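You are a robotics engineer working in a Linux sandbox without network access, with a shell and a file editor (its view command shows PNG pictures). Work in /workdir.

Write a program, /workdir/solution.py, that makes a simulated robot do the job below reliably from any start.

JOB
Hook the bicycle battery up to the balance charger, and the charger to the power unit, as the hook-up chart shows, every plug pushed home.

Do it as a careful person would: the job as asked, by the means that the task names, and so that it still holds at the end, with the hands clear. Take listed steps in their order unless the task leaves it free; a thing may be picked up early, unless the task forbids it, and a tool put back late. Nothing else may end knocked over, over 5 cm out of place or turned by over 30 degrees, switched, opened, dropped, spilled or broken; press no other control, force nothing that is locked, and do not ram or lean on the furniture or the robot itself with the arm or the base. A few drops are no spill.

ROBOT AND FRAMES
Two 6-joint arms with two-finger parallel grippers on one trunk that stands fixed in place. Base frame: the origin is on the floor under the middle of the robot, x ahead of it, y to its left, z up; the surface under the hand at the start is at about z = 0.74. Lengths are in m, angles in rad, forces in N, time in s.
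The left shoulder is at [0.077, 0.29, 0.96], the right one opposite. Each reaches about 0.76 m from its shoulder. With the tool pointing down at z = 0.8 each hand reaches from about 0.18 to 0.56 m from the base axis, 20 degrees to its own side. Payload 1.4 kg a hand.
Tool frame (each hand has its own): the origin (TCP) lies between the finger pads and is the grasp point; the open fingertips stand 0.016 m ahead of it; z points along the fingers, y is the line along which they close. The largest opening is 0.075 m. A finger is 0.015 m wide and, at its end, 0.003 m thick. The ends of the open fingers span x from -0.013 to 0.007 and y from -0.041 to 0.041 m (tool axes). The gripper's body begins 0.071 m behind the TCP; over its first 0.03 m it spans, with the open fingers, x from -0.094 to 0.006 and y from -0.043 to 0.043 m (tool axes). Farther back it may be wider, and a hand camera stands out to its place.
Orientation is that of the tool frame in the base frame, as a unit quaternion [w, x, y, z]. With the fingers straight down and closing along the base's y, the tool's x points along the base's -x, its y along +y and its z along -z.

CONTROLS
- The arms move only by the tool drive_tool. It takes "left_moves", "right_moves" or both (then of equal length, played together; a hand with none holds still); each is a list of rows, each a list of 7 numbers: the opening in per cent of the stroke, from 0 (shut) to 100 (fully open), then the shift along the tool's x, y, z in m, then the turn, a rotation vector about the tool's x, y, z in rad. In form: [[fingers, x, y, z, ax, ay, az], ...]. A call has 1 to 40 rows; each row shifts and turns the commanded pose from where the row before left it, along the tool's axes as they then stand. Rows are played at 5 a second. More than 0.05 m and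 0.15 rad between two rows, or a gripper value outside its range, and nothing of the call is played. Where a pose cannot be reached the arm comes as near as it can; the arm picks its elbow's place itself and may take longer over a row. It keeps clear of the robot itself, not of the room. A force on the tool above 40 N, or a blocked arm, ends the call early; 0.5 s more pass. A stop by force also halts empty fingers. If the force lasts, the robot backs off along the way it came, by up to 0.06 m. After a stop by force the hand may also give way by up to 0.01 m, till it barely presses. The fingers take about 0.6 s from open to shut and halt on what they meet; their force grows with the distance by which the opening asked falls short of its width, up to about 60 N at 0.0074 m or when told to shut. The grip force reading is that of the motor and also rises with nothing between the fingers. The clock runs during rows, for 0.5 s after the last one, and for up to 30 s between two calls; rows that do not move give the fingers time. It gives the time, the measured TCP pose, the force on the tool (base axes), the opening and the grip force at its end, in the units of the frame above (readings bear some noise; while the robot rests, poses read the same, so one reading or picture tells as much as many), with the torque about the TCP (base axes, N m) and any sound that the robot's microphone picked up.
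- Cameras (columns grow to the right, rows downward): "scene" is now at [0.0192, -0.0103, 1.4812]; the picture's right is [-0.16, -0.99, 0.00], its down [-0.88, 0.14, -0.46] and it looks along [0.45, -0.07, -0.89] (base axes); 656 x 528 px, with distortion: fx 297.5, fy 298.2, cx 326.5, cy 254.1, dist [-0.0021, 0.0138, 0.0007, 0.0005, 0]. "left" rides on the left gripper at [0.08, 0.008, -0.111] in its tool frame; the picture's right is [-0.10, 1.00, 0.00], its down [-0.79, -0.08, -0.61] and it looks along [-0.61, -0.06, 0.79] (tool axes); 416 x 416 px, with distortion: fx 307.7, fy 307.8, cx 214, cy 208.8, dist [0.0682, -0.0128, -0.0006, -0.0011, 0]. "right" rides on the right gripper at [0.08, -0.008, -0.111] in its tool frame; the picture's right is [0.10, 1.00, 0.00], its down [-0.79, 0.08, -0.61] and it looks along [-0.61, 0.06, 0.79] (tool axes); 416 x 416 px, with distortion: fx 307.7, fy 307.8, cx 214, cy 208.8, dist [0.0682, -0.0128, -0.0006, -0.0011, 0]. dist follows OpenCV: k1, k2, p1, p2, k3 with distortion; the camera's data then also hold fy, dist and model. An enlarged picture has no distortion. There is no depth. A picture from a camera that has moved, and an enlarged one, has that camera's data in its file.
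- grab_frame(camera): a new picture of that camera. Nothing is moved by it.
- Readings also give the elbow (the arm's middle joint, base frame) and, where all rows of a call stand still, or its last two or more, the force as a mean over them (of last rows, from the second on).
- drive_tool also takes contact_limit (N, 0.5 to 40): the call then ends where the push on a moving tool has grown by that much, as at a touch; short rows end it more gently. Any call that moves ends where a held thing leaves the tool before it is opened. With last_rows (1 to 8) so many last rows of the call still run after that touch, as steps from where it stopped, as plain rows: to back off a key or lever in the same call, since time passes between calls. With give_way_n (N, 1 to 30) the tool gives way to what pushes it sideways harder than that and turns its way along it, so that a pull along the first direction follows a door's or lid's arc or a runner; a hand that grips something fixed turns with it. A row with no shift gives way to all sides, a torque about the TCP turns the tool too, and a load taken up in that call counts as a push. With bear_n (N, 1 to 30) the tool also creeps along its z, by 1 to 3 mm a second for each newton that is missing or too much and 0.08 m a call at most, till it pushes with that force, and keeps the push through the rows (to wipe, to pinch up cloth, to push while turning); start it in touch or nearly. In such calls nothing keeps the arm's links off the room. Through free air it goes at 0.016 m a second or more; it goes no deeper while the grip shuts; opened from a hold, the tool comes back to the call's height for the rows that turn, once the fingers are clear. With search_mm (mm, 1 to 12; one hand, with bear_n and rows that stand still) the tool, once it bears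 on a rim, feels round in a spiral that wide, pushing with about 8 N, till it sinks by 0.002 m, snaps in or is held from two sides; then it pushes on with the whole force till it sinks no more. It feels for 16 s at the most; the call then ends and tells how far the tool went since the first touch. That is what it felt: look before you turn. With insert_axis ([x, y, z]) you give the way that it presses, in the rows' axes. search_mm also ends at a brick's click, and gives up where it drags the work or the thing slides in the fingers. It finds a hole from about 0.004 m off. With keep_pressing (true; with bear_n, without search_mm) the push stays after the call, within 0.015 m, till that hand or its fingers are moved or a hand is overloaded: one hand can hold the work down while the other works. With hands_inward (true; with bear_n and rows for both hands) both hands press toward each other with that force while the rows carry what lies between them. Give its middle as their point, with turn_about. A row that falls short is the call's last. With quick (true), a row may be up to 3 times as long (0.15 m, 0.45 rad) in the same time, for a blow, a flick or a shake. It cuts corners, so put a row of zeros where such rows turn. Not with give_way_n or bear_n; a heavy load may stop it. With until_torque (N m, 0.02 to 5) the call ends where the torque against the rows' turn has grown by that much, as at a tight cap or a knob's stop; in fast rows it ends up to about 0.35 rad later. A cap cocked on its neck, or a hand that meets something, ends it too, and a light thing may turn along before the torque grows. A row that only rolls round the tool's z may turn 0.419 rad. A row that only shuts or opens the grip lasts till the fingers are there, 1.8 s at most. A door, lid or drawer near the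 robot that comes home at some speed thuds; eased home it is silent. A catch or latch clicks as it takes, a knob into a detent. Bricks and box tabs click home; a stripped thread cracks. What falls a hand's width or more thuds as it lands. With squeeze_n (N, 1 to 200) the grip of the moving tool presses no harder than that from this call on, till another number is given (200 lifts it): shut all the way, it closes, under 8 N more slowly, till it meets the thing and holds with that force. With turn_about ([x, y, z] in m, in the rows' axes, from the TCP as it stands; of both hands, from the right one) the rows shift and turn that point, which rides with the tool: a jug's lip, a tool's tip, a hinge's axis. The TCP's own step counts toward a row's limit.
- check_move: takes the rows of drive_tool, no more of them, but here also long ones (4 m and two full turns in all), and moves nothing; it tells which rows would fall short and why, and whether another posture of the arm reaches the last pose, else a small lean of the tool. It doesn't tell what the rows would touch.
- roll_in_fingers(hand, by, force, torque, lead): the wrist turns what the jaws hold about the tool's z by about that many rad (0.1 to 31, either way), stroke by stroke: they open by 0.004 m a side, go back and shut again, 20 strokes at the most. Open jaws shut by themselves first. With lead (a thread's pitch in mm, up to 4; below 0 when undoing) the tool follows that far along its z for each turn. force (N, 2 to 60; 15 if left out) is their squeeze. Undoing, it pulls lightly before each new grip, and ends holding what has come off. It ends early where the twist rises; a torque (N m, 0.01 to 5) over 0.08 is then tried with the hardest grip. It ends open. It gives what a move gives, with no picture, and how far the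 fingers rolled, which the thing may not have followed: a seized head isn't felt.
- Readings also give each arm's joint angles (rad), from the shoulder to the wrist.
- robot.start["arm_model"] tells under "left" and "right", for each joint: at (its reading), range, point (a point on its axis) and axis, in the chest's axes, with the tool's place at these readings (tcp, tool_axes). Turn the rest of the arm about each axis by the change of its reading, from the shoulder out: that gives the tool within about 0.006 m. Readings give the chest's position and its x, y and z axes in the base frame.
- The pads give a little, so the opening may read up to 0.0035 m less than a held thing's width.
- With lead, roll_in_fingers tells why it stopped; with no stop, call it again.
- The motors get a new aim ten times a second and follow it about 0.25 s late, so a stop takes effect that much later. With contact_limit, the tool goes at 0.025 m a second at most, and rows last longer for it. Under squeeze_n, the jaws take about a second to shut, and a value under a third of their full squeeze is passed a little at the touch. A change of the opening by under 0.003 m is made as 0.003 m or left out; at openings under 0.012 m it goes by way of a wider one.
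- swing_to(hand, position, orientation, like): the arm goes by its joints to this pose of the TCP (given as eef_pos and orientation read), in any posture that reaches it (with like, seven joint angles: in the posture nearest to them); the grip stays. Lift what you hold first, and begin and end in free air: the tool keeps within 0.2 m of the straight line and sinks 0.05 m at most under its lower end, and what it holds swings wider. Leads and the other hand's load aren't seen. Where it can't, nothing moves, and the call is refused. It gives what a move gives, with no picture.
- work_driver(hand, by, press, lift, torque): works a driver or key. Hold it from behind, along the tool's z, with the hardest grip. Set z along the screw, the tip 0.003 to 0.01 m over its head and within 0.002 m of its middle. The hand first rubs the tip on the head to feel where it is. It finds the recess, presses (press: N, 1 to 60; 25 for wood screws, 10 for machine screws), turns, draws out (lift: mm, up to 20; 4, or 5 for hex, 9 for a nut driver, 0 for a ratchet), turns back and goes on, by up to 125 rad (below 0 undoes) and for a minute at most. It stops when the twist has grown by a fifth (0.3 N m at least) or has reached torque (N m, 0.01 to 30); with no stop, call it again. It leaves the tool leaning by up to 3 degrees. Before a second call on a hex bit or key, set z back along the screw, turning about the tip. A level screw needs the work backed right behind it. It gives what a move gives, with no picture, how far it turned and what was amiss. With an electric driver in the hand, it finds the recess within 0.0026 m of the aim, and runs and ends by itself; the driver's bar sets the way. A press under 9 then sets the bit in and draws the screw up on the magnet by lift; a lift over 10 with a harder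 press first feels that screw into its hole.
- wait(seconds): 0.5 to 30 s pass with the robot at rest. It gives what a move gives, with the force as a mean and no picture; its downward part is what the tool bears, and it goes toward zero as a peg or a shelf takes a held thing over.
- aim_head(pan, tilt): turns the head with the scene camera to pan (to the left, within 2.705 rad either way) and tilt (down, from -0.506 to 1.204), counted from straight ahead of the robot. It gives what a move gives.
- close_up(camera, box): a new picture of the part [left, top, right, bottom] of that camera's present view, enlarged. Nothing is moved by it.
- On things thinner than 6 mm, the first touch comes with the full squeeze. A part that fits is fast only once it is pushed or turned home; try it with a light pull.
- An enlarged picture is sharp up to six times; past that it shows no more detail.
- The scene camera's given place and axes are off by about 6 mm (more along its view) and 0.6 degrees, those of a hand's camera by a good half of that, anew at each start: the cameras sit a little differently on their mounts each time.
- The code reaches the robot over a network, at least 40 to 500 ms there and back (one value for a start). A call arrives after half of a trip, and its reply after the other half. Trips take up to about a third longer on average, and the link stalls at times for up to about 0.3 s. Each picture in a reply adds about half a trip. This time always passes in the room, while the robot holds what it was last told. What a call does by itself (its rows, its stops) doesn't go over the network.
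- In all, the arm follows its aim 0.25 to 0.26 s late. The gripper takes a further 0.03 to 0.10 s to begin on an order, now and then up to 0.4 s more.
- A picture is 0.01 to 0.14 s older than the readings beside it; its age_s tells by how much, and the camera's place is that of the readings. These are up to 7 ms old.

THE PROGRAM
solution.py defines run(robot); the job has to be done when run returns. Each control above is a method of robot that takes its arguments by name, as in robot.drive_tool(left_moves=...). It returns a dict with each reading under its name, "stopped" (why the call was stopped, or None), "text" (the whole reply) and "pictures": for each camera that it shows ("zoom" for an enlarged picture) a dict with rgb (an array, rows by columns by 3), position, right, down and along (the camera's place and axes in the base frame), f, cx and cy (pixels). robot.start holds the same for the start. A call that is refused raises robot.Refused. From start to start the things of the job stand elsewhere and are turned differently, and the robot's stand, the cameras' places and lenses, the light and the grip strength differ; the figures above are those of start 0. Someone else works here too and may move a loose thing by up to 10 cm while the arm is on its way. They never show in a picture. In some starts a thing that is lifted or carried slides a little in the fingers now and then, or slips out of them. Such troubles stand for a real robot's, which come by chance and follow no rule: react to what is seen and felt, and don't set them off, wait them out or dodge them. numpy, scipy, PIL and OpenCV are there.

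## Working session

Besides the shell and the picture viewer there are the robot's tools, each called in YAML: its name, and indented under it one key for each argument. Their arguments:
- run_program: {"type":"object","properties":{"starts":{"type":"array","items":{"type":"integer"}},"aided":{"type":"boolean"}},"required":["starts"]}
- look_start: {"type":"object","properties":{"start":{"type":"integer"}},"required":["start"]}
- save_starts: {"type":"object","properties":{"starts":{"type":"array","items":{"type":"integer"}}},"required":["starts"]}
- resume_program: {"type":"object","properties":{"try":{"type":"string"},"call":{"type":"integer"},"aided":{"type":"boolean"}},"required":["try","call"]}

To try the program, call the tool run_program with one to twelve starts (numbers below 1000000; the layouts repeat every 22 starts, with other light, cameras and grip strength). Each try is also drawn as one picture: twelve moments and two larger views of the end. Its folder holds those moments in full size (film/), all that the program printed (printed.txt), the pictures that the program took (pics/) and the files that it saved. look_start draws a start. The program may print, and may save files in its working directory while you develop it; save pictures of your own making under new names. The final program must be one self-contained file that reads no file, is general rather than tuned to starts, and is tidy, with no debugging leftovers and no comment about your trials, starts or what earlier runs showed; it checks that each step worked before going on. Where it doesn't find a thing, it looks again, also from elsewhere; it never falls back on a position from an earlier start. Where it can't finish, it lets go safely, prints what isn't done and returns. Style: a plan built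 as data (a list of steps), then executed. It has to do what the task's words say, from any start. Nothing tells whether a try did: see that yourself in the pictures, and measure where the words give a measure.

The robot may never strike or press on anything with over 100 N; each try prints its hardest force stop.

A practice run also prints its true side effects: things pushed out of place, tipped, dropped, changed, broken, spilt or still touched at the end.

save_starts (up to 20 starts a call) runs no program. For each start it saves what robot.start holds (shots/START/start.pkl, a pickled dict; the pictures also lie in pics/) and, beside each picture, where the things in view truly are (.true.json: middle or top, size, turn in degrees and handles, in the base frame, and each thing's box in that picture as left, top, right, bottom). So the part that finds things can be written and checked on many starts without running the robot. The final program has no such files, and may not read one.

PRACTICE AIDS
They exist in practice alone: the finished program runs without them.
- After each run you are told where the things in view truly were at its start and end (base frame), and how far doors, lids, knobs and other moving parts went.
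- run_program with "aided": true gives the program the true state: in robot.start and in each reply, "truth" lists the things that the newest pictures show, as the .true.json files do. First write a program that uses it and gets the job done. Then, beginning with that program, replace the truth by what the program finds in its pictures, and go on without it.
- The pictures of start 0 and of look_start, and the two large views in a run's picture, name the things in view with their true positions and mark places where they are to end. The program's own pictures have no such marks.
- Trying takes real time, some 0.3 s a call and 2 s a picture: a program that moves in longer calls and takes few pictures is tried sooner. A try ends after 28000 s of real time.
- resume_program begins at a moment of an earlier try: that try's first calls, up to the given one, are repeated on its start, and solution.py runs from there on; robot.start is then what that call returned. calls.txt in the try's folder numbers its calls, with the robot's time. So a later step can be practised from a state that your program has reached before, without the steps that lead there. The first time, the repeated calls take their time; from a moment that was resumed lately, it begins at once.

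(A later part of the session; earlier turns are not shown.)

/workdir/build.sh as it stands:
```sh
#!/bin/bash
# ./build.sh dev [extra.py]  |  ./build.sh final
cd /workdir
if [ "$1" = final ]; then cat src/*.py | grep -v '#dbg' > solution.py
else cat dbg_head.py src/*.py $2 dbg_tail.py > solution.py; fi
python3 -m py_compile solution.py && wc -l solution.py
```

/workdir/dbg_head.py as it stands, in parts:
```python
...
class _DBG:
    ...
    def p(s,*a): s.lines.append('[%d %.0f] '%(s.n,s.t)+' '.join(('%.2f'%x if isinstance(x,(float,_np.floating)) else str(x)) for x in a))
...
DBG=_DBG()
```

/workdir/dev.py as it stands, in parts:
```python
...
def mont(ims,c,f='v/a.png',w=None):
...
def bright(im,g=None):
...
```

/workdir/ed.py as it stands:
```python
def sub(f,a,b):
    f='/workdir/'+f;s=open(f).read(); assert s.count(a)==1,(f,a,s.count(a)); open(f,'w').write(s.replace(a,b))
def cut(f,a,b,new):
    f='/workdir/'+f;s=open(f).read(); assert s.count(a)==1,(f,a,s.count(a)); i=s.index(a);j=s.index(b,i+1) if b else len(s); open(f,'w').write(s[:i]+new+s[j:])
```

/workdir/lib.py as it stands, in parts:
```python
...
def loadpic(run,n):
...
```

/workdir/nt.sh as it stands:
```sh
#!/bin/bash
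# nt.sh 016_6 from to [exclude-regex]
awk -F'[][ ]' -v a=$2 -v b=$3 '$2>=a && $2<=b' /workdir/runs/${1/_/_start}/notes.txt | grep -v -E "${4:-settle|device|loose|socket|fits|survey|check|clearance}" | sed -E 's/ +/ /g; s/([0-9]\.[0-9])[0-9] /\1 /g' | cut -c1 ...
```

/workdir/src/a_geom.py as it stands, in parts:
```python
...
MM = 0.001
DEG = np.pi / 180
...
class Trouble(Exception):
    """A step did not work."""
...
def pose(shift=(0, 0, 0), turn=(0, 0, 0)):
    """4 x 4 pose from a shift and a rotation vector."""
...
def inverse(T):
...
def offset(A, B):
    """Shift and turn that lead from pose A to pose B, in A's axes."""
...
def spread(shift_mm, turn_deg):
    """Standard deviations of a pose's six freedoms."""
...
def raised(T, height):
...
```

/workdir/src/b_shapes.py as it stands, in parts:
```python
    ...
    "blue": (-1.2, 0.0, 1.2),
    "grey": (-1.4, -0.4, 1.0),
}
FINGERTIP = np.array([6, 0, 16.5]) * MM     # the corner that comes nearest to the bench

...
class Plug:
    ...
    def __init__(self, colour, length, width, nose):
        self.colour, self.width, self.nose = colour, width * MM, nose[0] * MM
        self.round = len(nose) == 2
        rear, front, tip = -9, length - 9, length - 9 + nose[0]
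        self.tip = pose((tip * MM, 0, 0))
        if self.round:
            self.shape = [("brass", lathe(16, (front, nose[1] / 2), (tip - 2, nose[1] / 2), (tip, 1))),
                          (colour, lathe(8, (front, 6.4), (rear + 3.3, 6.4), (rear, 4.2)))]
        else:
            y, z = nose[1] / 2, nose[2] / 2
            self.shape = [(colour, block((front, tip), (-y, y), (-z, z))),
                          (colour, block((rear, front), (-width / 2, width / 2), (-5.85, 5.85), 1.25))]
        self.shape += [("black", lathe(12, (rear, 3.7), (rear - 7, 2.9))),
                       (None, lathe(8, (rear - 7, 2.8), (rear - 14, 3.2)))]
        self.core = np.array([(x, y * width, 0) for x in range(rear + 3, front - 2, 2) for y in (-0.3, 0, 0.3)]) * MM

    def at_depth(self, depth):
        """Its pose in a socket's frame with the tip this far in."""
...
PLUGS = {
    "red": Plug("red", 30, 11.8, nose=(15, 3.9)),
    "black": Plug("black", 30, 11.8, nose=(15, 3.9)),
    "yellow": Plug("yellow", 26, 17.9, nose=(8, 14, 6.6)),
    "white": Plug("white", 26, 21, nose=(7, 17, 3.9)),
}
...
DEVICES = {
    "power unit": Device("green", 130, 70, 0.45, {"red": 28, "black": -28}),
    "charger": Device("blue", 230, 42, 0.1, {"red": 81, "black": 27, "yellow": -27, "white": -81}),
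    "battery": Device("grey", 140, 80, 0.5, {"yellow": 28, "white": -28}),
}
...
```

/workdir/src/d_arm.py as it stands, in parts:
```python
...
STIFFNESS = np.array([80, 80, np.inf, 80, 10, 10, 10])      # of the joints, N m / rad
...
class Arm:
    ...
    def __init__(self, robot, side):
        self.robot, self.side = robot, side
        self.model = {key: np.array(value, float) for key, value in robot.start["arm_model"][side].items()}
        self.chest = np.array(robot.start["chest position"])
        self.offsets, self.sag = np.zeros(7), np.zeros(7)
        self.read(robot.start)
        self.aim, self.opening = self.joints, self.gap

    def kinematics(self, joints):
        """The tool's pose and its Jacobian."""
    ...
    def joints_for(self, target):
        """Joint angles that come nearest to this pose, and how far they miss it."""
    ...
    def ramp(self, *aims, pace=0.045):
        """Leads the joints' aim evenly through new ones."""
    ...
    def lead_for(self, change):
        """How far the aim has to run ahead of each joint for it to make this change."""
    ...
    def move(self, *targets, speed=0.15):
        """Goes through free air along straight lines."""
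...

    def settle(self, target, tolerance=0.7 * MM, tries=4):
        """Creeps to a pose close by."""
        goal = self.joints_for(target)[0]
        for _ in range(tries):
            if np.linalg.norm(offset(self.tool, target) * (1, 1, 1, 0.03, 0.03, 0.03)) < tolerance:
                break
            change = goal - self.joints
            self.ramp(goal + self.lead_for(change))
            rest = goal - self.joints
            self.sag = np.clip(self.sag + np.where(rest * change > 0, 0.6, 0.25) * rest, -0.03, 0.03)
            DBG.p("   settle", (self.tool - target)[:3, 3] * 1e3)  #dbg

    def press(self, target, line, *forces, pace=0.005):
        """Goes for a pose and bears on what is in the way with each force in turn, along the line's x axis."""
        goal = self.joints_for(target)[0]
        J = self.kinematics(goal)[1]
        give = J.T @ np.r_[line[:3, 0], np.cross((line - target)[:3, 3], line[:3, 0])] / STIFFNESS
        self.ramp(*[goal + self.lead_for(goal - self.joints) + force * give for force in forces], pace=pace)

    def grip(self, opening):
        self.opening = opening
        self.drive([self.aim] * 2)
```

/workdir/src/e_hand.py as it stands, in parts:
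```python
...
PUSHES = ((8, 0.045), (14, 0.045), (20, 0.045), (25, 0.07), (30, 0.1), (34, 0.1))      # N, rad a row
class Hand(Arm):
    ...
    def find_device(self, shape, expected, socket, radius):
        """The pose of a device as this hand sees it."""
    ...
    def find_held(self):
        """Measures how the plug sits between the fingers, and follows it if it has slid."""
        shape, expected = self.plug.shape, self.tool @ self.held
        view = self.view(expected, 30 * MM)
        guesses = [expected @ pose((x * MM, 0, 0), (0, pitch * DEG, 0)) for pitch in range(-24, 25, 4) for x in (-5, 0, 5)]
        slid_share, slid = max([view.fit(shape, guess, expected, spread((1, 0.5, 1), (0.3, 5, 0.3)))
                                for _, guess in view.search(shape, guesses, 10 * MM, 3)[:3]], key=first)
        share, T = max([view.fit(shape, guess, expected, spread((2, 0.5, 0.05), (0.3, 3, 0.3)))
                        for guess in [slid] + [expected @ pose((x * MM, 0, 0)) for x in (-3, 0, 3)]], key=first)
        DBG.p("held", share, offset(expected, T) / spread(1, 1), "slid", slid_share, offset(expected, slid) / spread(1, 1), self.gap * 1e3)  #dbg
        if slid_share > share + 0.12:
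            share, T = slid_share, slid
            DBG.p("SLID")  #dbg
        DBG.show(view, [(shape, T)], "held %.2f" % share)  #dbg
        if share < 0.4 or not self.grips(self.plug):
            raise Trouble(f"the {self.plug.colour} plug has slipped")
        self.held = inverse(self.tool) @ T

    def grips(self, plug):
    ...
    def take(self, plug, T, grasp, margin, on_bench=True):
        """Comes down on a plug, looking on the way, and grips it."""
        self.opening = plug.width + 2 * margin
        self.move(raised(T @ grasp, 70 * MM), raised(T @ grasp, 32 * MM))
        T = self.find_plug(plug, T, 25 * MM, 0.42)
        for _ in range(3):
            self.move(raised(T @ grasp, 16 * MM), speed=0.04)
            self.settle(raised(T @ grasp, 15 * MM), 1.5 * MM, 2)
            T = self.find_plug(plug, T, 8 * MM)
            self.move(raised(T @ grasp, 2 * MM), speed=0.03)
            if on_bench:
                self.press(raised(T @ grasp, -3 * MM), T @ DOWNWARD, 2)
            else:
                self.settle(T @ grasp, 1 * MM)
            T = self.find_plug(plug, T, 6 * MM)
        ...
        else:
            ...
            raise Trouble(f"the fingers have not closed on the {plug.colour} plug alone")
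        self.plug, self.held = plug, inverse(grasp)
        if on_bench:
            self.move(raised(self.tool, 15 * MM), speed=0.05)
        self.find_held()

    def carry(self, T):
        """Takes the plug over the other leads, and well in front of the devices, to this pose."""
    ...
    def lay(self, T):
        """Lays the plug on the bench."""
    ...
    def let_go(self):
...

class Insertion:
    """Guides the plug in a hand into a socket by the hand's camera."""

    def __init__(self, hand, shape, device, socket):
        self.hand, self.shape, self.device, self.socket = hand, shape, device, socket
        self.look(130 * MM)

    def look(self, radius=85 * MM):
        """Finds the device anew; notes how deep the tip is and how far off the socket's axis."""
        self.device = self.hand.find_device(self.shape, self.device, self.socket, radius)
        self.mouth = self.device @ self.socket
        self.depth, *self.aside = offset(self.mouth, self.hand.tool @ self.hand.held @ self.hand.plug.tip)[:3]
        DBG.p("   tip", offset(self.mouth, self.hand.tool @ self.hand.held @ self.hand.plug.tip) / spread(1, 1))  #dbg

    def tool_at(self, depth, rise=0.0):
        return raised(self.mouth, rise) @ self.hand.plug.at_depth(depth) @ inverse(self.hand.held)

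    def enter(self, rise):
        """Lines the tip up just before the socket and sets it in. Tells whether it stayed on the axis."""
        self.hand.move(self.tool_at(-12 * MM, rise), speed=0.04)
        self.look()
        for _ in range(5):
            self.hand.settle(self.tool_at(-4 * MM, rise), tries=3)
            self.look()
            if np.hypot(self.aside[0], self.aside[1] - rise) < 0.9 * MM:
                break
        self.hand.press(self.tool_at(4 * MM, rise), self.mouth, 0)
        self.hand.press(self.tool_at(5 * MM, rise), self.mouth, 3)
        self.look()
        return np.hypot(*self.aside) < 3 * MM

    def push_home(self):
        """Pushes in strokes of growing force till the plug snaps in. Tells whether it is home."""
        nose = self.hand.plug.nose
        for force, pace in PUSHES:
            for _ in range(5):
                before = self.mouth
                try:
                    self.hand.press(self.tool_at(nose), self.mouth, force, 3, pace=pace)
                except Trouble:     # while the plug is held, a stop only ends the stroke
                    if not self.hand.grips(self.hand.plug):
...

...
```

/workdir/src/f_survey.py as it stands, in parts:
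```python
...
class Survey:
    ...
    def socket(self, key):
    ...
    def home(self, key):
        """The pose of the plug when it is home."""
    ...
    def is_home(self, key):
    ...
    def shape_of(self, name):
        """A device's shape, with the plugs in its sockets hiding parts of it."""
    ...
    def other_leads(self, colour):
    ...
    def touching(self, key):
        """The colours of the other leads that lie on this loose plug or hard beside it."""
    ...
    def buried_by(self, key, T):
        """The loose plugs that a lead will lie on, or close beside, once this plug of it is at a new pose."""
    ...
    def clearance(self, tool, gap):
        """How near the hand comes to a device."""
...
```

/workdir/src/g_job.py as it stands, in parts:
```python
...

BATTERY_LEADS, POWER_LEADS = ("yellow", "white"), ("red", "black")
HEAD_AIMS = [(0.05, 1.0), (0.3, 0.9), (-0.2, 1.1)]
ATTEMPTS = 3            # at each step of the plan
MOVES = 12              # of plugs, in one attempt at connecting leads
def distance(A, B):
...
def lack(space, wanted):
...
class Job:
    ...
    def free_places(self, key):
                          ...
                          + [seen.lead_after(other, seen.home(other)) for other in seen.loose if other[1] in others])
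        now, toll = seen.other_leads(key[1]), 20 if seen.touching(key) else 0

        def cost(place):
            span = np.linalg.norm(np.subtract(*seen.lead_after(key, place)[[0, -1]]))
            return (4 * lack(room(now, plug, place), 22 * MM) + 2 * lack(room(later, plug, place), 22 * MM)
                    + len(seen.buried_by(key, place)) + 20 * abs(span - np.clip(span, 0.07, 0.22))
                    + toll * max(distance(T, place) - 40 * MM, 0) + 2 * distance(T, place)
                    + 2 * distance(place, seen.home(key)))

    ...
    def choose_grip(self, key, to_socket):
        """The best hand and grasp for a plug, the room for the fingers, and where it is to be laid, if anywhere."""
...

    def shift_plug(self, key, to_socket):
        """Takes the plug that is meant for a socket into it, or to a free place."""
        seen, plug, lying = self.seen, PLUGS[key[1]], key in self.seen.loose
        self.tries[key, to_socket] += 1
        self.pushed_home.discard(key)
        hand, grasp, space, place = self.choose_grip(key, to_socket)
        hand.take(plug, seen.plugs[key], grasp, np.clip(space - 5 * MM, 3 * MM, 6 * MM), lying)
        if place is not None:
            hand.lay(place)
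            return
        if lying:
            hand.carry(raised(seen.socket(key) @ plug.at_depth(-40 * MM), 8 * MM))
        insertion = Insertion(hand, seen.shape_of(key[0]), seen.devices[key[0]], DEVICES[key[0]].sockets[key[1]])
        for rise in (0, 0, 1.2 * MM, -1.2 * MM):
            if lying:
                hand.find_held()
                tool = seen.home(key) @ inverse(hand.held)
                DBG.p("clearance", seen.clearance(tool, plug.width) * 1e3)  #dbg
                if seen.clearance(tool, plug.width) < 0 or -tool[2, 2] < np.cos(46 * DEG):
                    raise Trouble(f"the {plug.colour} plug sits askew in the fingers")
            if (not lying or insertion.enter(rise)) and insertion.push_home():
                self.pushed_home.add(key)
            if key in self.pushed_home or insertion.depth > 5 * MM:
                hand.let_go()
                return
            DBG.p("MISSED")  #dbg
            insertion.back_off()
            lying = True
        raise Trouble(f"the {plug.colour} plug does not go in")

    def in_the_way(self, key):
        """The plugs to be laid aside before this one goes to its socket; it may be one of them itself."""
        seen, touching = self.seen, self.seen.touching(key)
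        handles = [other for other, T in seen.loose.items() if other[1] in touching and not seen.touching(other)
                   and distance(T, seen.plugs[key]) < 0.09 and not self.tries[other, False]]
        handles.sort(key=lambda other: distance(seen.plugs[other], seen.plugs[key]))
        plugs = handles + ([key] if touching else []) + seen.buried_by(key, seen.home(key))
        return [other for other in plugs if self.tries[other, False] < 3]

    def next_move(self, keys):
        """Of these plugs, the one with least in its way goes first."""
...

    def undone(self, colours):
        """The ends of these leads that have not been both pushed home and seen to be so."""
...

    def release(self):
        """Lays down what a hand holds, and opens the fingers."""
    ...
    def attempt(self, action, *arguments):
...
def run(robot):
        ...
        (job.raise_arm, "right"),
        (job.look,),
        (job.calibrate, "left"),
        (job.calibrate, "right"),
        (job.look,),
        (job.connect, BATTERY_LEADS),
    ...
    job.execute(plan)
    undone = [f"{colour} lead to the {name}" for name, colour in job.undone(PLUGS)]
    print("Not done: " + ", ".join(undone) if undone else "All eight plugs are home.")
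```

View /workdir/v/a.png

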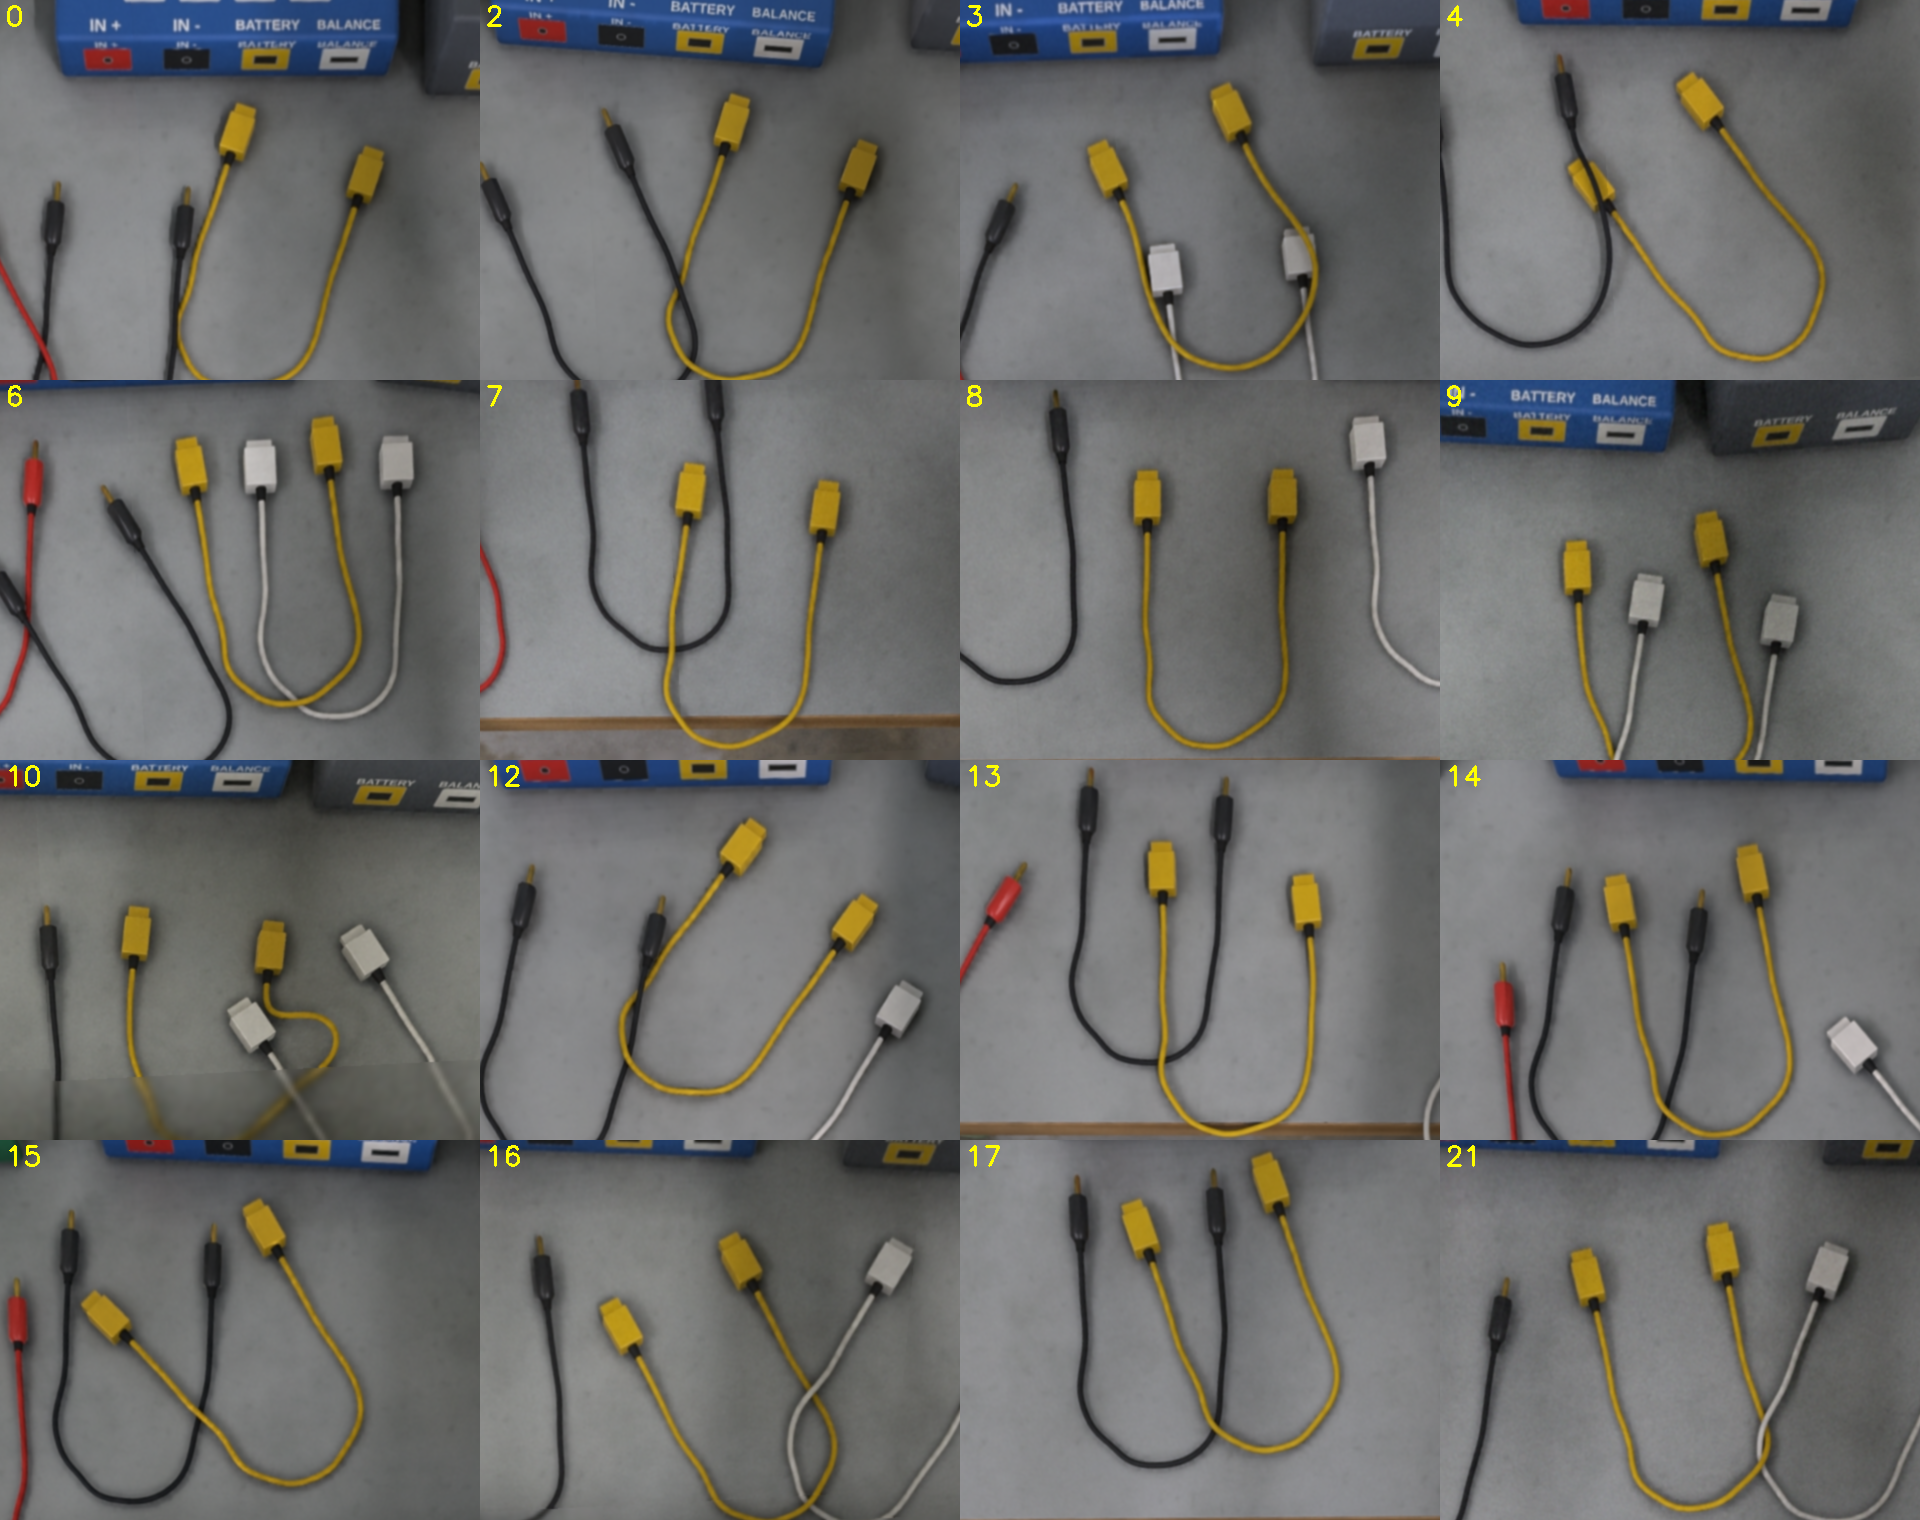

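```bash
cd /workdir; grep -E "^\[(397|420|443|498|526) " runs/016_start2/notes.txt | grep -E "socket yellow|survey charger|loose" | cut -c1-150; cat runs/016_start*/notes.txt | grep "survey" | grep -oE "'(red|black|yellow|white)': [-0-9.]+" | python3 -c "
import sys,numpy as np,collections
D=collections.defaultdict(list)
for l in sys.stdin: k,v=l.split();D[k].append(float(v))
for k in D: print(k,len(D[k]),np.percentile(D[k],[0,1,5,50,95,100]))"; python3 sv.py 016_2:plug:398:490 -c6 -w320
```

```text
[397 580]   socket yellow 0.82 [8.1  0.27]
[397 580]   socket yellow 0.82 [8.11 0.26]
[397 580] survey charger 0.99 [506.46 -28.9 ] -0.35 {'red': 16.1, 'yellow': 8.1, 'white': 6.9}
[397 580]   socket yellow 0.79 [ 8.59 -0.3 ]
[397 580]   socket yellow 0.79 [ 8.6  -0.32]
[397 580]   loose black 0.76 [429.57 -46.86] 28.84
[420 615]   socket yellow 0.97 [5.69 0.38]
[420 615]   socket yellow 0.97 [5.69 0.39]
[420 615] survey charger 0.96 [506.44 -28.89] -0.35 {'red': 16.1, 'yellow': 5.7, 'white': 6.9}
[420 615]   socket yellow 0.82 [ 8.53 -0.23]
[420 615]   socket yellow 0.81 [ 8.55 -0.25]
[420 615]   loose black 0.85 [436.85 -39.61] 14.33
[443 648]   socket yellow 0.99 [5.5  0.43]
[443 648]   socket yellow 0.99 [5.5  0.43]
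[443 648] survey charger 0.97 [506.44 -28.89] -0.35 {'red': 16.1, 'yellow': 5.5, 'white': 6.9}
[443 648]   socket yellow 0.80 [ 8.47 -0.28]
[443 648]   socket yellow 0.80 [ 8.48 -0.3 ]
[443 648]   loose black 0.85 [438.62 -37.08] 10.38
[498 714]   socket yellow 0.97 [6.43 0.19]
[498 714]   socket yellow 0.96 [6.6 0.2]
[498 714] survey charger 0.96 [502.68 -24.96] -2.20 {'red': 16.1, 'yellow': 6.6, 'white': 6.9}
[498 714]   socket yellow 0.80 [ 8.38 -0.28]
[498 714]   socket yellow 0.80 [ 8.4 -0.3]
[498 714]   loose black 0.94 [438.64 -39.03] 11.08
[526 750]   socket yellow 0.95 [5.43 0.3 ]
[526 750]   socket yellow 0.95 [5.5  0.29]
[526 750] survey charger 0.97 [502.68 -24.96] -2.20 {'red': 16.1, 'yellow': 5.5, 'white': 6.8}
[526 750]   socket yellow 0.80 [ 8.29 -0.22]
[526 750]   socket yellow 0.80 [ 8.3  -0.25]
[526 750]   loose black 0.83 [438.14 -39.05] 10.14
'yellow': 255 [4.6   5.262 7.3   8.1   8.7   9.1  ]
'white': 262 [5.7 5.8 6.  6.8 7.4 7.7]
'red': 171 [14.7  14.77 15.1  16.   16.1  16.3 ]
'black': 91 [15.   15.09 15.45 16.7  17.95 18.9 ]
13
```

View /workdir/v/a.png

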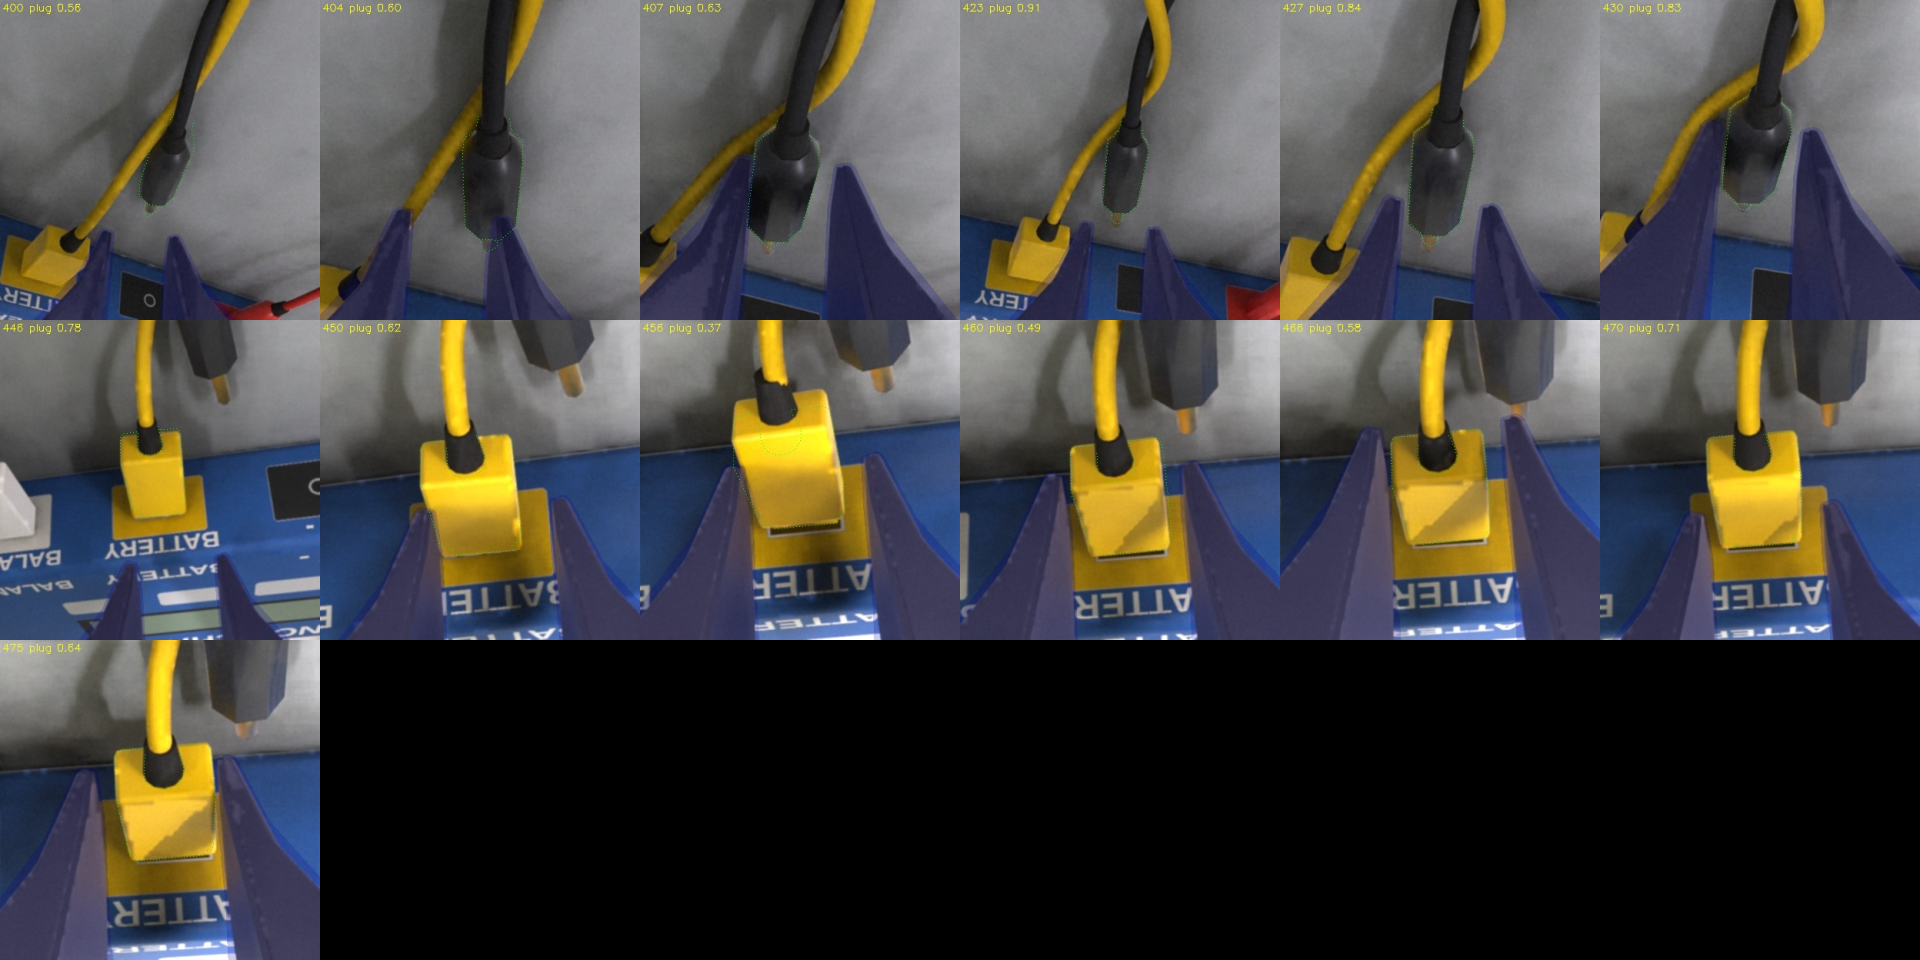

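```bash
cd /workdir; grep -n -E "heard|TEXT" runs/016_start2/notes.txt | cut -c1-140 | head -30; grep "survey charger" runs/016_start2/notes.txt | sed -E 's/survey charger//' | awk '{printf "%s %s  ", $1, $(NF-2)}'; ./nt.sh 016_2 687 722
cat > /tmp/z.py <<'E'
import sys;sys.path.insert(0,'/workdir')
from lib import *
ims=[bright(loadpic('016_start2',n)['rgb']) for n in (400,404,407,423,446,724)]
mont(ims,3,w=600)
E
python3 /tmp/z.py
```

```text
73:[58 91]    TEXT None ['heard: snap']
119:[95 148]    TEXT None ['heard: snap']
190:[152 235]    TEXT None ['heard: snap']
255:[202 300]    TEXT None ['heard: snap']
333:[261 383]    TEXT None ['heard: snap']
443:[344 510]    TEXT None ['heard: snap']
504:[389 572]    TEXT None ['heard: snap']
637:[487 702]    TEXT stopped in row 7 (left hand): the force on the tool passed its limit at 40 N (the readings are from after the stop); t
641:[489 705]    TEXT stopped in row 9 (left hand): the arm was blocked; the commanded pose is now the measured one []
731:[551 787]    TEXT stopped in row 8 (right hand): the arm was blocked; the commanded pose is now the measured one []
735:[553 790]    TEXT stopped in row 9 (right hand): the arm was blocked; the commanded pose is now the measured one []
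797:[595 855]    TEXT stopped in row 8 (left hand): the arm was blocked (hand on something outside); the commanded pose is now the measured 
[9 ]  [29 ]  [66 -0.29  [103 -0.29  [124 -0.29  [160 -0.28  [210 8.2,  [234 8.2,  [269 8.2,  [292 8.2,  [315 8.2,  [352 8.2,  [397 8.1,  [420 5.7,  [443 5.5,  [498 6.6,  [526 5.5,  [566 5.1,  [604 6.9,  [608 7.1,  [631 5.4,  [653 4.6,  [686 4.8,  [721 7.7,  [730 7.6,  [755 7.7,  [764 7.7,  [790 7.7,  [818 7.7,  [839 7.7,  [862 7.7,  [875 7.7,  [879 7.7,  [908 7.7,  [927 7.7,  [962 7.7,  [985 7.7,  [1007 7.7,  [1030 7.7,  [1052 7.7,  [1071 7.7,  [1107 7.7,  [1128 7.7,  [1149 7.7,  [1179 7.7,  [1183 7.7,  [687 971] CHOICE (('charger', 'yellow'), 'left', 0, True) tilt 30.0 cost 0.8 space 35.9 [479.7 -57.8 ] -5.7 -> [482.7 -60.41]
[689 981] plug 0.7 [-2.3 -2.4 -2.1 -0.0 -0.3 -1.68]
[693 985] plug 0.7 [-0.2 -1.1 -0.1 -0.0 1.2 -0.62]
[698 990] plug 0.7 [-0.2 1.6 0.8 0.0 -1.0 0.9 ]
[698 990] grasp miss [ 0.1 -1.1 -1.6 0.0 1.0 -0.99]
[699 991] gap 17.20
[700 991] held 0.7 [ 3.1 -0.3 0.1 -0.2 -2.1 0.23] slid 0.7 [ 0.8 -0.2 1.2 -0.3 -1.5 0.24] 17.20
[701 991] tip [ 8.0 -1.3 -2.3 0.0 -1.4 -5.99]
[702 994] PUSH 8
[703 994] tip [ 9.5 -1.1 -2.3 -0.3 -0.7 -1.05]
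[704 997] PUSH 14
[705 997] tip [10.6 -0.9 -2.4 0.1 -0.2 -0.41]
[706 1001] PUSH 20
[707 1001] tip [10.7 -0.8 -2.3 -0.2 -0.6 -0.35]
[708 1004] PUSH 25
[709 1004] tip [10.8 -0.7 -2.3 -0.2 -0.3 -0.05]
[710 1007] PUSH 30
[711 1007] tip [10.7 -0.7 -2.2 -0.5 -0.5 0.02]
[712 1011] PUSH 34
[713 1011] tip [10.8 -0.6 -2.2 -0.2 -0.4 -0.01]
[721 1020] efforts [('cb', 1.65)]
[722 1020] CHOICE (('charger', 'black'), 'right', 0, True) tilt 30.0 cost 0.7 space 6.0 [443.8 -34.96] 12.8 -> [482.3 -8.2 ]
```

View /workdir/v/a.png

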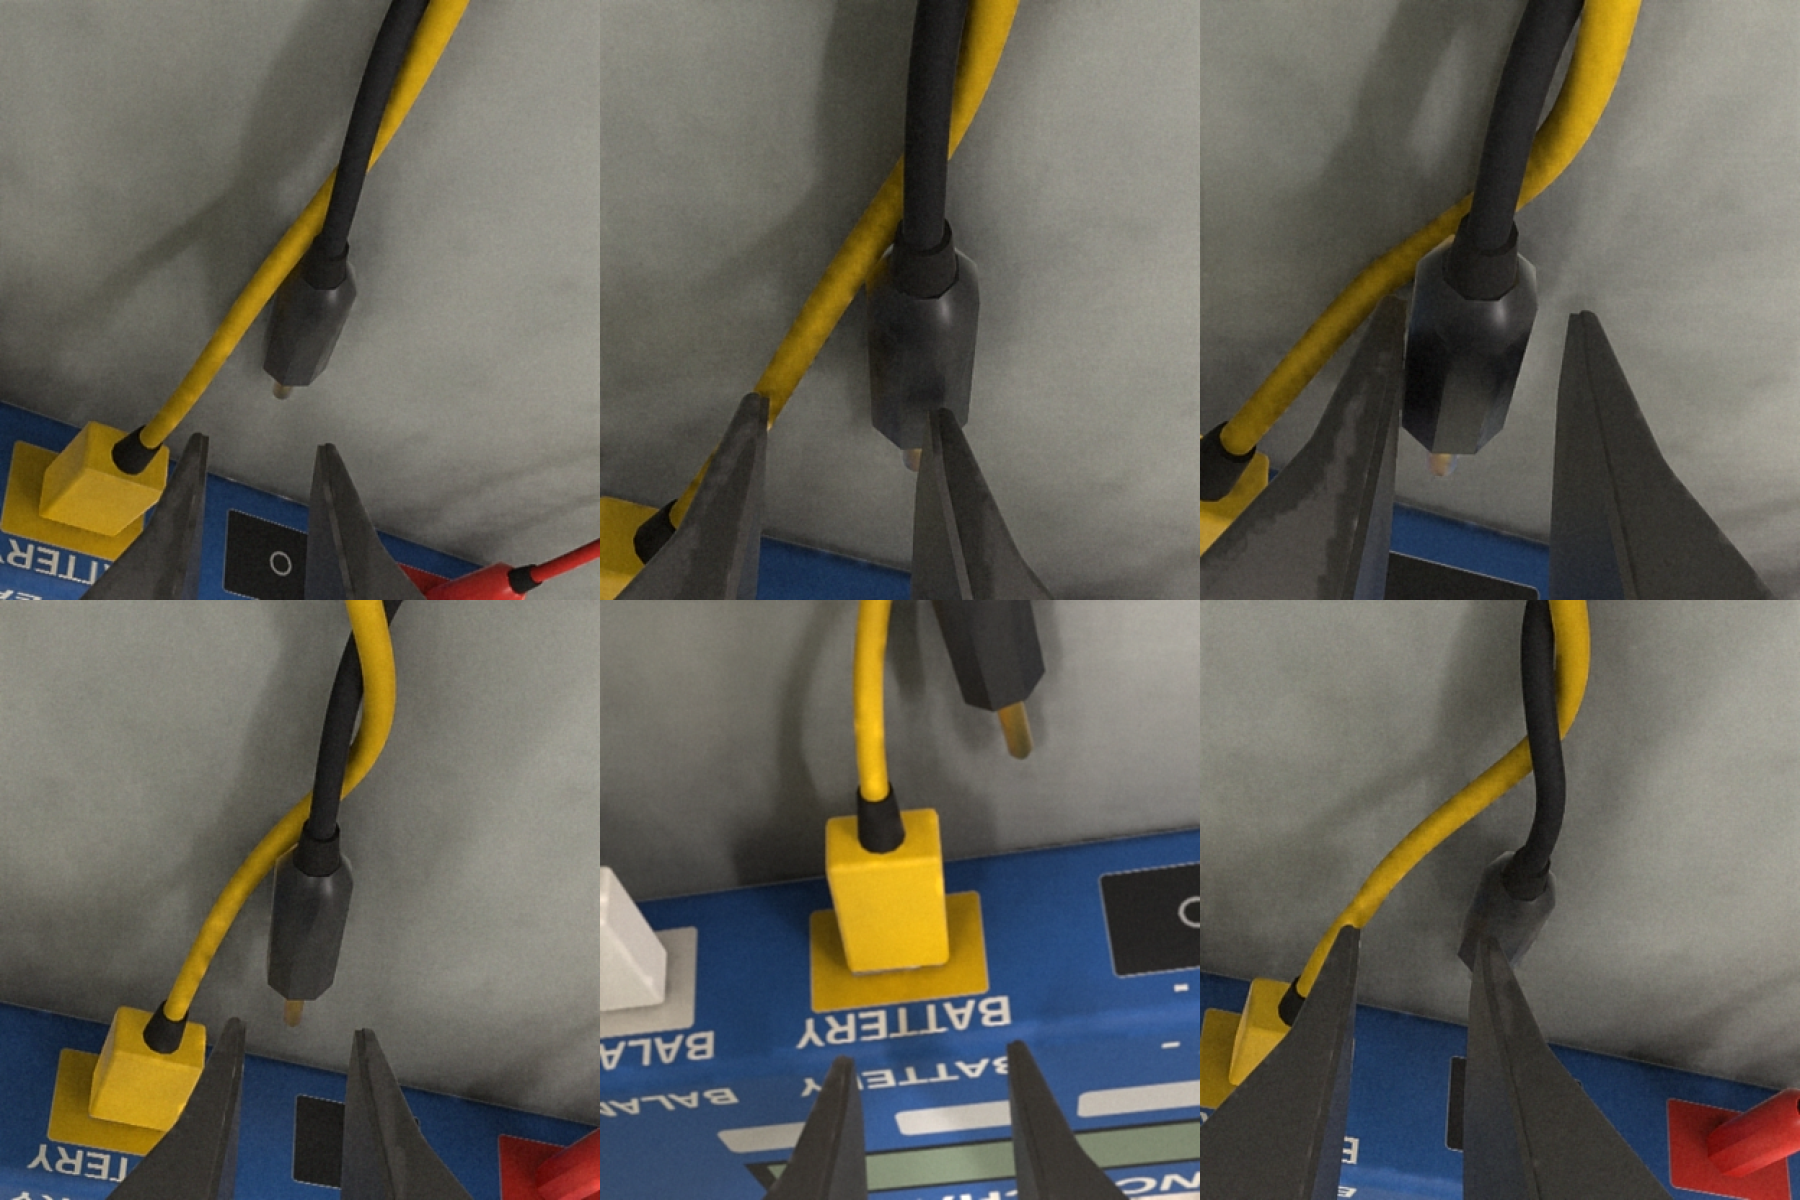

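```bash
cd /workdir; cp -r src src_016; cat > /tmp/p.py <<'E'
import sys;sys.path.insert(0,'/workdir')
from ed import *
sub('src/b_shapes.py','''    "grey": (-1.4, -0.4, 1.0),
''','''    "grey": (-1.4, -0.4, 1.0),
    "dull": (0.8, -0.5, -0.5),      # black or brass before green or blue
''')
sub('src/b_shapes.py','''        self.core = np''','''        dull = ("brass", "black") if colour == "black" else ("brass",)
        self.silhouette = [("dull" if tint in dull else tint, points) for tint, points in self.shape]
        self.core = np''')
# arm
sub('src/d_arm.py','''        self.offsets, self.sag = np.zeros(7), np.zeros(7)
''','''        self.offsets, self.sag, self.lead = np.zeros((3, 7))
''')
cut('src/d_arm.py','    def press(','    def grip(','''    def advance(self, target):
        """Goes on a short way in about the same direction, so that the joints keep their lead."""
        self.lead = self.aim - self.joints
        self.ramp(self.joints_for(target)[0] + self.lead)

    def press(self, target, line, *forces, lead=None, pace=0.005):
        """Goes for a pose and bears on what is in the way with each force in turn, along the line's x axis."""
        goal = self.joints_for(target)[0]
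        lead = self.lead_for(goal - self.joints) if lead is None else lead
        J = self.kinematics(goal)[1]
        give = J.T @ np.r_[line[:3, 0], np.cross((line - target)[:3, 3], line[:3, 0])] / STIFFNESS
        self.ramp(*[goal + lead + force * give for force in forces], pace=pace)

''')
sub('src/d_arm.py','''        self.lead = self.aim - self.joints
        self.ramp(self.joints_for(target)[0] + self.lead)
''','''        self.ramp(self.aim + self.joints_for(target)[0] - self.joints)
''')
sub('src/d_arm.py','self.offsets, self.sag, self.lead = np.zeros((3, 7))','self.offsets, self.sag = np.zeros(7), np.zeros(7)')
sub('src/d_arm.py','def settle(self, target, tolerance=0.7 * MM, tries=4):','def settle(self, target, tolerance, tries):')
# hand
sub('src/e_hand.py','shape, expected = self.plug.shape, self.tool @ self.held','shape, expected = self.plug.silhouette, self.tool @ self.held')
sub('src/e_hand.py','if share < 0.4 or not self.grips','if share < 0.3 or not self.grips')
sub('src/e_hand.py','self.settle(T @ grasp, 1 * MM)','self.settle(T @ grasp, 1 * MM, 4)')
sub('src/e_hand.py','''        self.plug, self.held = plug, inverse(grasp)
        if on_bench:
            self.move(raised(self.tool, 15 * MM), speed=0.05)
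        self.find_held()
''','''        self.plug, self.held = plug, inverse(pose(miss[:3] * (1, 0, not on_bench)) @ grasp)
        if on_bench:
            self.move(raised(self.tool, 15 * MM), speed=0.05)
''')
cut('src/e_hand.py','class Insertion:',None,'''class Insertion:
    """Guides the plug in a hand into a socket by the hand's camera."""

    def __init__(self, hand, shape, device, socket):
        self.hand, self.shape, self.device, self.socket = hand, shape, device, socket
        self.mouth, self.lead = device @ socket, None

    def look(self, radius=85 * MM):
        """Finds the device anew; notes how deep the tip is and how far off the socket's axis."""
        self.device = self.hand.find_device(self.shape, self.device, self.socket, radius)
        self.mouth = self.device @ self.socket
        self.depth, *self.aside = offset(self.mouth, self.hand.tool @ self.hand.held @ self.hand.plug.tip)[:3]
        DBG.p("   tip", offset(self.mouth, self.hand.tool @ self.hand.held @ self.hand.plug.tip) / spread(1, 1))  #dbg

    def tool_at(self, depth, rise=0.0, aside=0.0):
        return self.mouth @ pose((0, aside, rise)) @ self.hand.plug.at_depth(depth) @ inverse(self.hand.held)

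    def show_place(self):
        """The tool's pose at which the camera sees the plug against the plain face beside the socket."""
        camera = offset(self.hand.held @ self.hand.plug.tip, self.hand.mount)[:3]
        x, y, z = camera * -30 * MM / camera[0] + (0, -27 * MM * np.sign(self.socket[1, 3]), 8 * MM)
        return self.tool_at(x, z, y)

    def inspect(self):
        """Measures how the plug sits in the fingers."""
        self.hand.move(self.show_place(), speed=0.05)
        self.hand.settle(self.show_place(), 2.5 * MM, 3)
        self.hand.find_held()

    def enter(self, rise):
        """Steers the tip into the socket in short steps. Tells whether it stayed on the axis."""
        self.hand.move(self.tool_at(-34 * MM, rise), self.tool_at(-22 * MM, rise), speed=0.04)
        self.hand.advance(self.tool_at(-16 * MM, rise))
        for depth in (-11, -7, -4, -1.5, 2):
            self.look()
            if depth < 0:
                self.lead = self.hand.aim - self.hand.joints
            self.hand.advance(self.tool_at(depth * MM, 0.75 * rise + 0.25 * self.aside[1], 0.25 * self.aside[0]))
        self.hand.press(self.tool_at(5 * MM, rise), self.mouth, 3, lead=self.lead, pace=0.02)
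        self.look()
        DBG.p("ENTERED")  #dbg
        return np.hypot(*self.aside) < 3 * MM

    def push_home(self, pushes):
        """Pushes in strokes of growing force till the plug snaps in. Tells whether it is home."""
        nose = self.hand.plug.nose
        for force, pace in pushes:
            for _ in range(5):
                before = self.mouth
                try:
                    self.hand.press(self.tool_at(nose), self.mouth, force, 3, lead=self.lead, pace=pace)
                except Trouble:     # while the plug is held, a stop only ends the stroke
                    self.lead = np.zeros(7)
                    if not self.hand.grips(self.hand.plug):
                        raise
                DBG.p("PUSH", force)  #dbg
                if "snap" in self.hand.reply["text"]:
                    return True
                self.look()
                if np.hypot(*self.aside) > 3 * MM or self.depth < nose - (6.5 if force > 14 else 9.5) * MM:
                    return False
                device_slid = np.linalg.norm(offset(before, self.mouth) / spread(10, 5)) > 1
                if not device_slid:
                    break
        return self.depth > nose - 2.5 * MM

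    def back_off(self):
        self.hand.press(self.tool_at(self.depth), self.mouth, 0, pace=0.02)
        self.hand.move(self.tool_at(-10 * MM), self.tool_at(-30 * MM, 5 * MM), speed=0.04)
''')
cut('src/g_job.py','    def shift_plug(','    def in_the_way(','''    def shift_plug(self, key, to_socket):
        """Takes the plug that is meant for a socket into it, or to a free place."""
        seen, lying = self.seen, key in self.seen.loose
        self.tries[key, to_socket] += 1
        if lying:
            self.pushed_home.discard(key)
        hand, grasp, space, place = self.choose_grip(key, to_socket)
        hand.take(PLUGS[key[1]], seen.plugs[key], grasp, np.clip(space - 5 * MM, 3 * MM, 6 * MM), lying)
        if place is not None:
            hand.lay(place)
            return
        insertion = Insertion(hand, seen.shape_of(key[0]), seen.devices[key[0]], DEVICES[key[0]].sockets[key[1]])
        if self.plug_in(key, insertion) if lying else self.push_again(key, insertion):
            self.pushed_home.add(key)
        hand.let_go()

    def plug_in(self, key, insertion):
        """Takes a plug from the bench into its socket. Tells whether it went home."""
        hand = insertion.hand
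        hand.carry(insertion.show_place() @ hand.held)
        insertion.look(130 * MM)
        for rise in (0, 0, 1.2 * MM, -1.2 * MM):
            insertion.inspect()
            tool = self.seen.home(key) @ inverse(hand.held)
            DBG.p("clearance", self.seen.clearance(tool, hand.plug.width) * 1e3)  #dbg
            if self.seen.clearance(tool, hand.plug.width) < 0 or -tool[2, 2] < np.cos(46 * DEG):
                raise Trouble(f"the {key[1]} plug sits askew in the fingers")
            entered = insertion.enter(rise)
            if entered and insertion.push_home(PUSHES):
                return True
            if entered and insertion.depth > max(5 * MM, 0.6 * hand.plug.nose):
                return False
            DBG.p("MISSED")  #dbg
            insertion.back_off()
        raise Trouble(f"the {key[1]} plug does not go in")

    def push_again(self, key, insertion):
        """Pushes a plug that sits in its socket, gently at first if it has been home before."""
        self.tries[key] += 1
        insertion.look(130 * MM)
        return insertion.push_home(PUSHES[:3] if key in self.pushed_home and self.tries[key] == 1 else PUSHES)

''')
sub('src/g_job.py','''        now, toll = seen.other_leads(key[1]), 20 if seen.touching(key) else 0
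''','''        now, toll = seen.other_leads(key[1]), 20 if seen.touching(key) else 0
        middle = seen.devices["charger"][1, 3]
        side = np.sign(seen.socket(key)[1, 3] - middle)
''')
sub('src/g_job.py','''                    + len(seen.buried_by(key, place)) + 20''','''                    + 2 * len(seen.buried_by(key, place)) + 20''')
sub('src/g_job.py','''                    + 2 * distance(place, seen.home(key)))''','''                    + 2 * distance(place, seen.home(key)) + lack(side * (place[1, 3] - middle), 15 * MM))''')
sub('src/g_job.py','''        plugs = handles + ([key] if touching else []) + seen.buried_by(key, seen.home(key))
        return [other for other in plugs if self.tries[other, False] < 3]''','''        itself = [key] if touching and not self.tries[key, False] else []
        return handles + itself + [other for other in seen.buried_by(key, seen.home(key))
                                   if self.tries[other, False] < 3]''')
sub('src/g_job.py','''BATTERY_LEADS, POWER_LEADS = ("yellow", "white"), ("red", "black")
''','''BATTERY_SIDE = [("battery", "yellow"), ("charger", "yellow"), ("battery", "white"), ("charger", "white")]
POWER_SIDE = [("charger", "black"), ("power unit", "black"), ("charger", "red"), ("power unit", "red")]
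''')
cut('src/g_job.py','    def undone(','    def release(','''    def undone(self, sockets):
        """Those of these sockets whose plug has not been both pushed home and seen to be so."""
        return [key for key in sockets if not (key in self.pushed_home and self.seen.is_home(key))]

    def connect(self, sockets):
        """Moves plug after plug till the head's camera shows one home in each of these sockets."""
        for _ in range(MOVES):
            keys = self.undone(sockets)
            if not keys:
                return
            if not self.attempt(self.shift_plug, *self.next_move([key for key in keys if key in self.seen.plugs])):
                self.release()
            self.look(sockets)
        if self.undone(sockets):
            raise Trouble("not every plug is home yet")

''')
sub('src/g_job.py','''        (job.look,),
        (job.connect, BATTERY_LEADS),
        (job.connect, POWER_LEADS + BATTERY_LEADS),
''','''        (job.look, BATTERY_SIDE),
        (job.connect, BATTERY_SIDE),
        (job.connect, BATTERY_SIDE + POWER_SIDE[:1]),       # the plug next to the battery's leads
        (job.connect, BATTERY_SIDE + POWER_SIDE),
''')
sub('src/g_job.py','job.undone(PLUGS)]','job.undone(BATTERY_SIDE + POWER_SIDE)]')
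E
python3 /tmp/p.py && ./build.sh dev
```

```text
1200 solution.py
```

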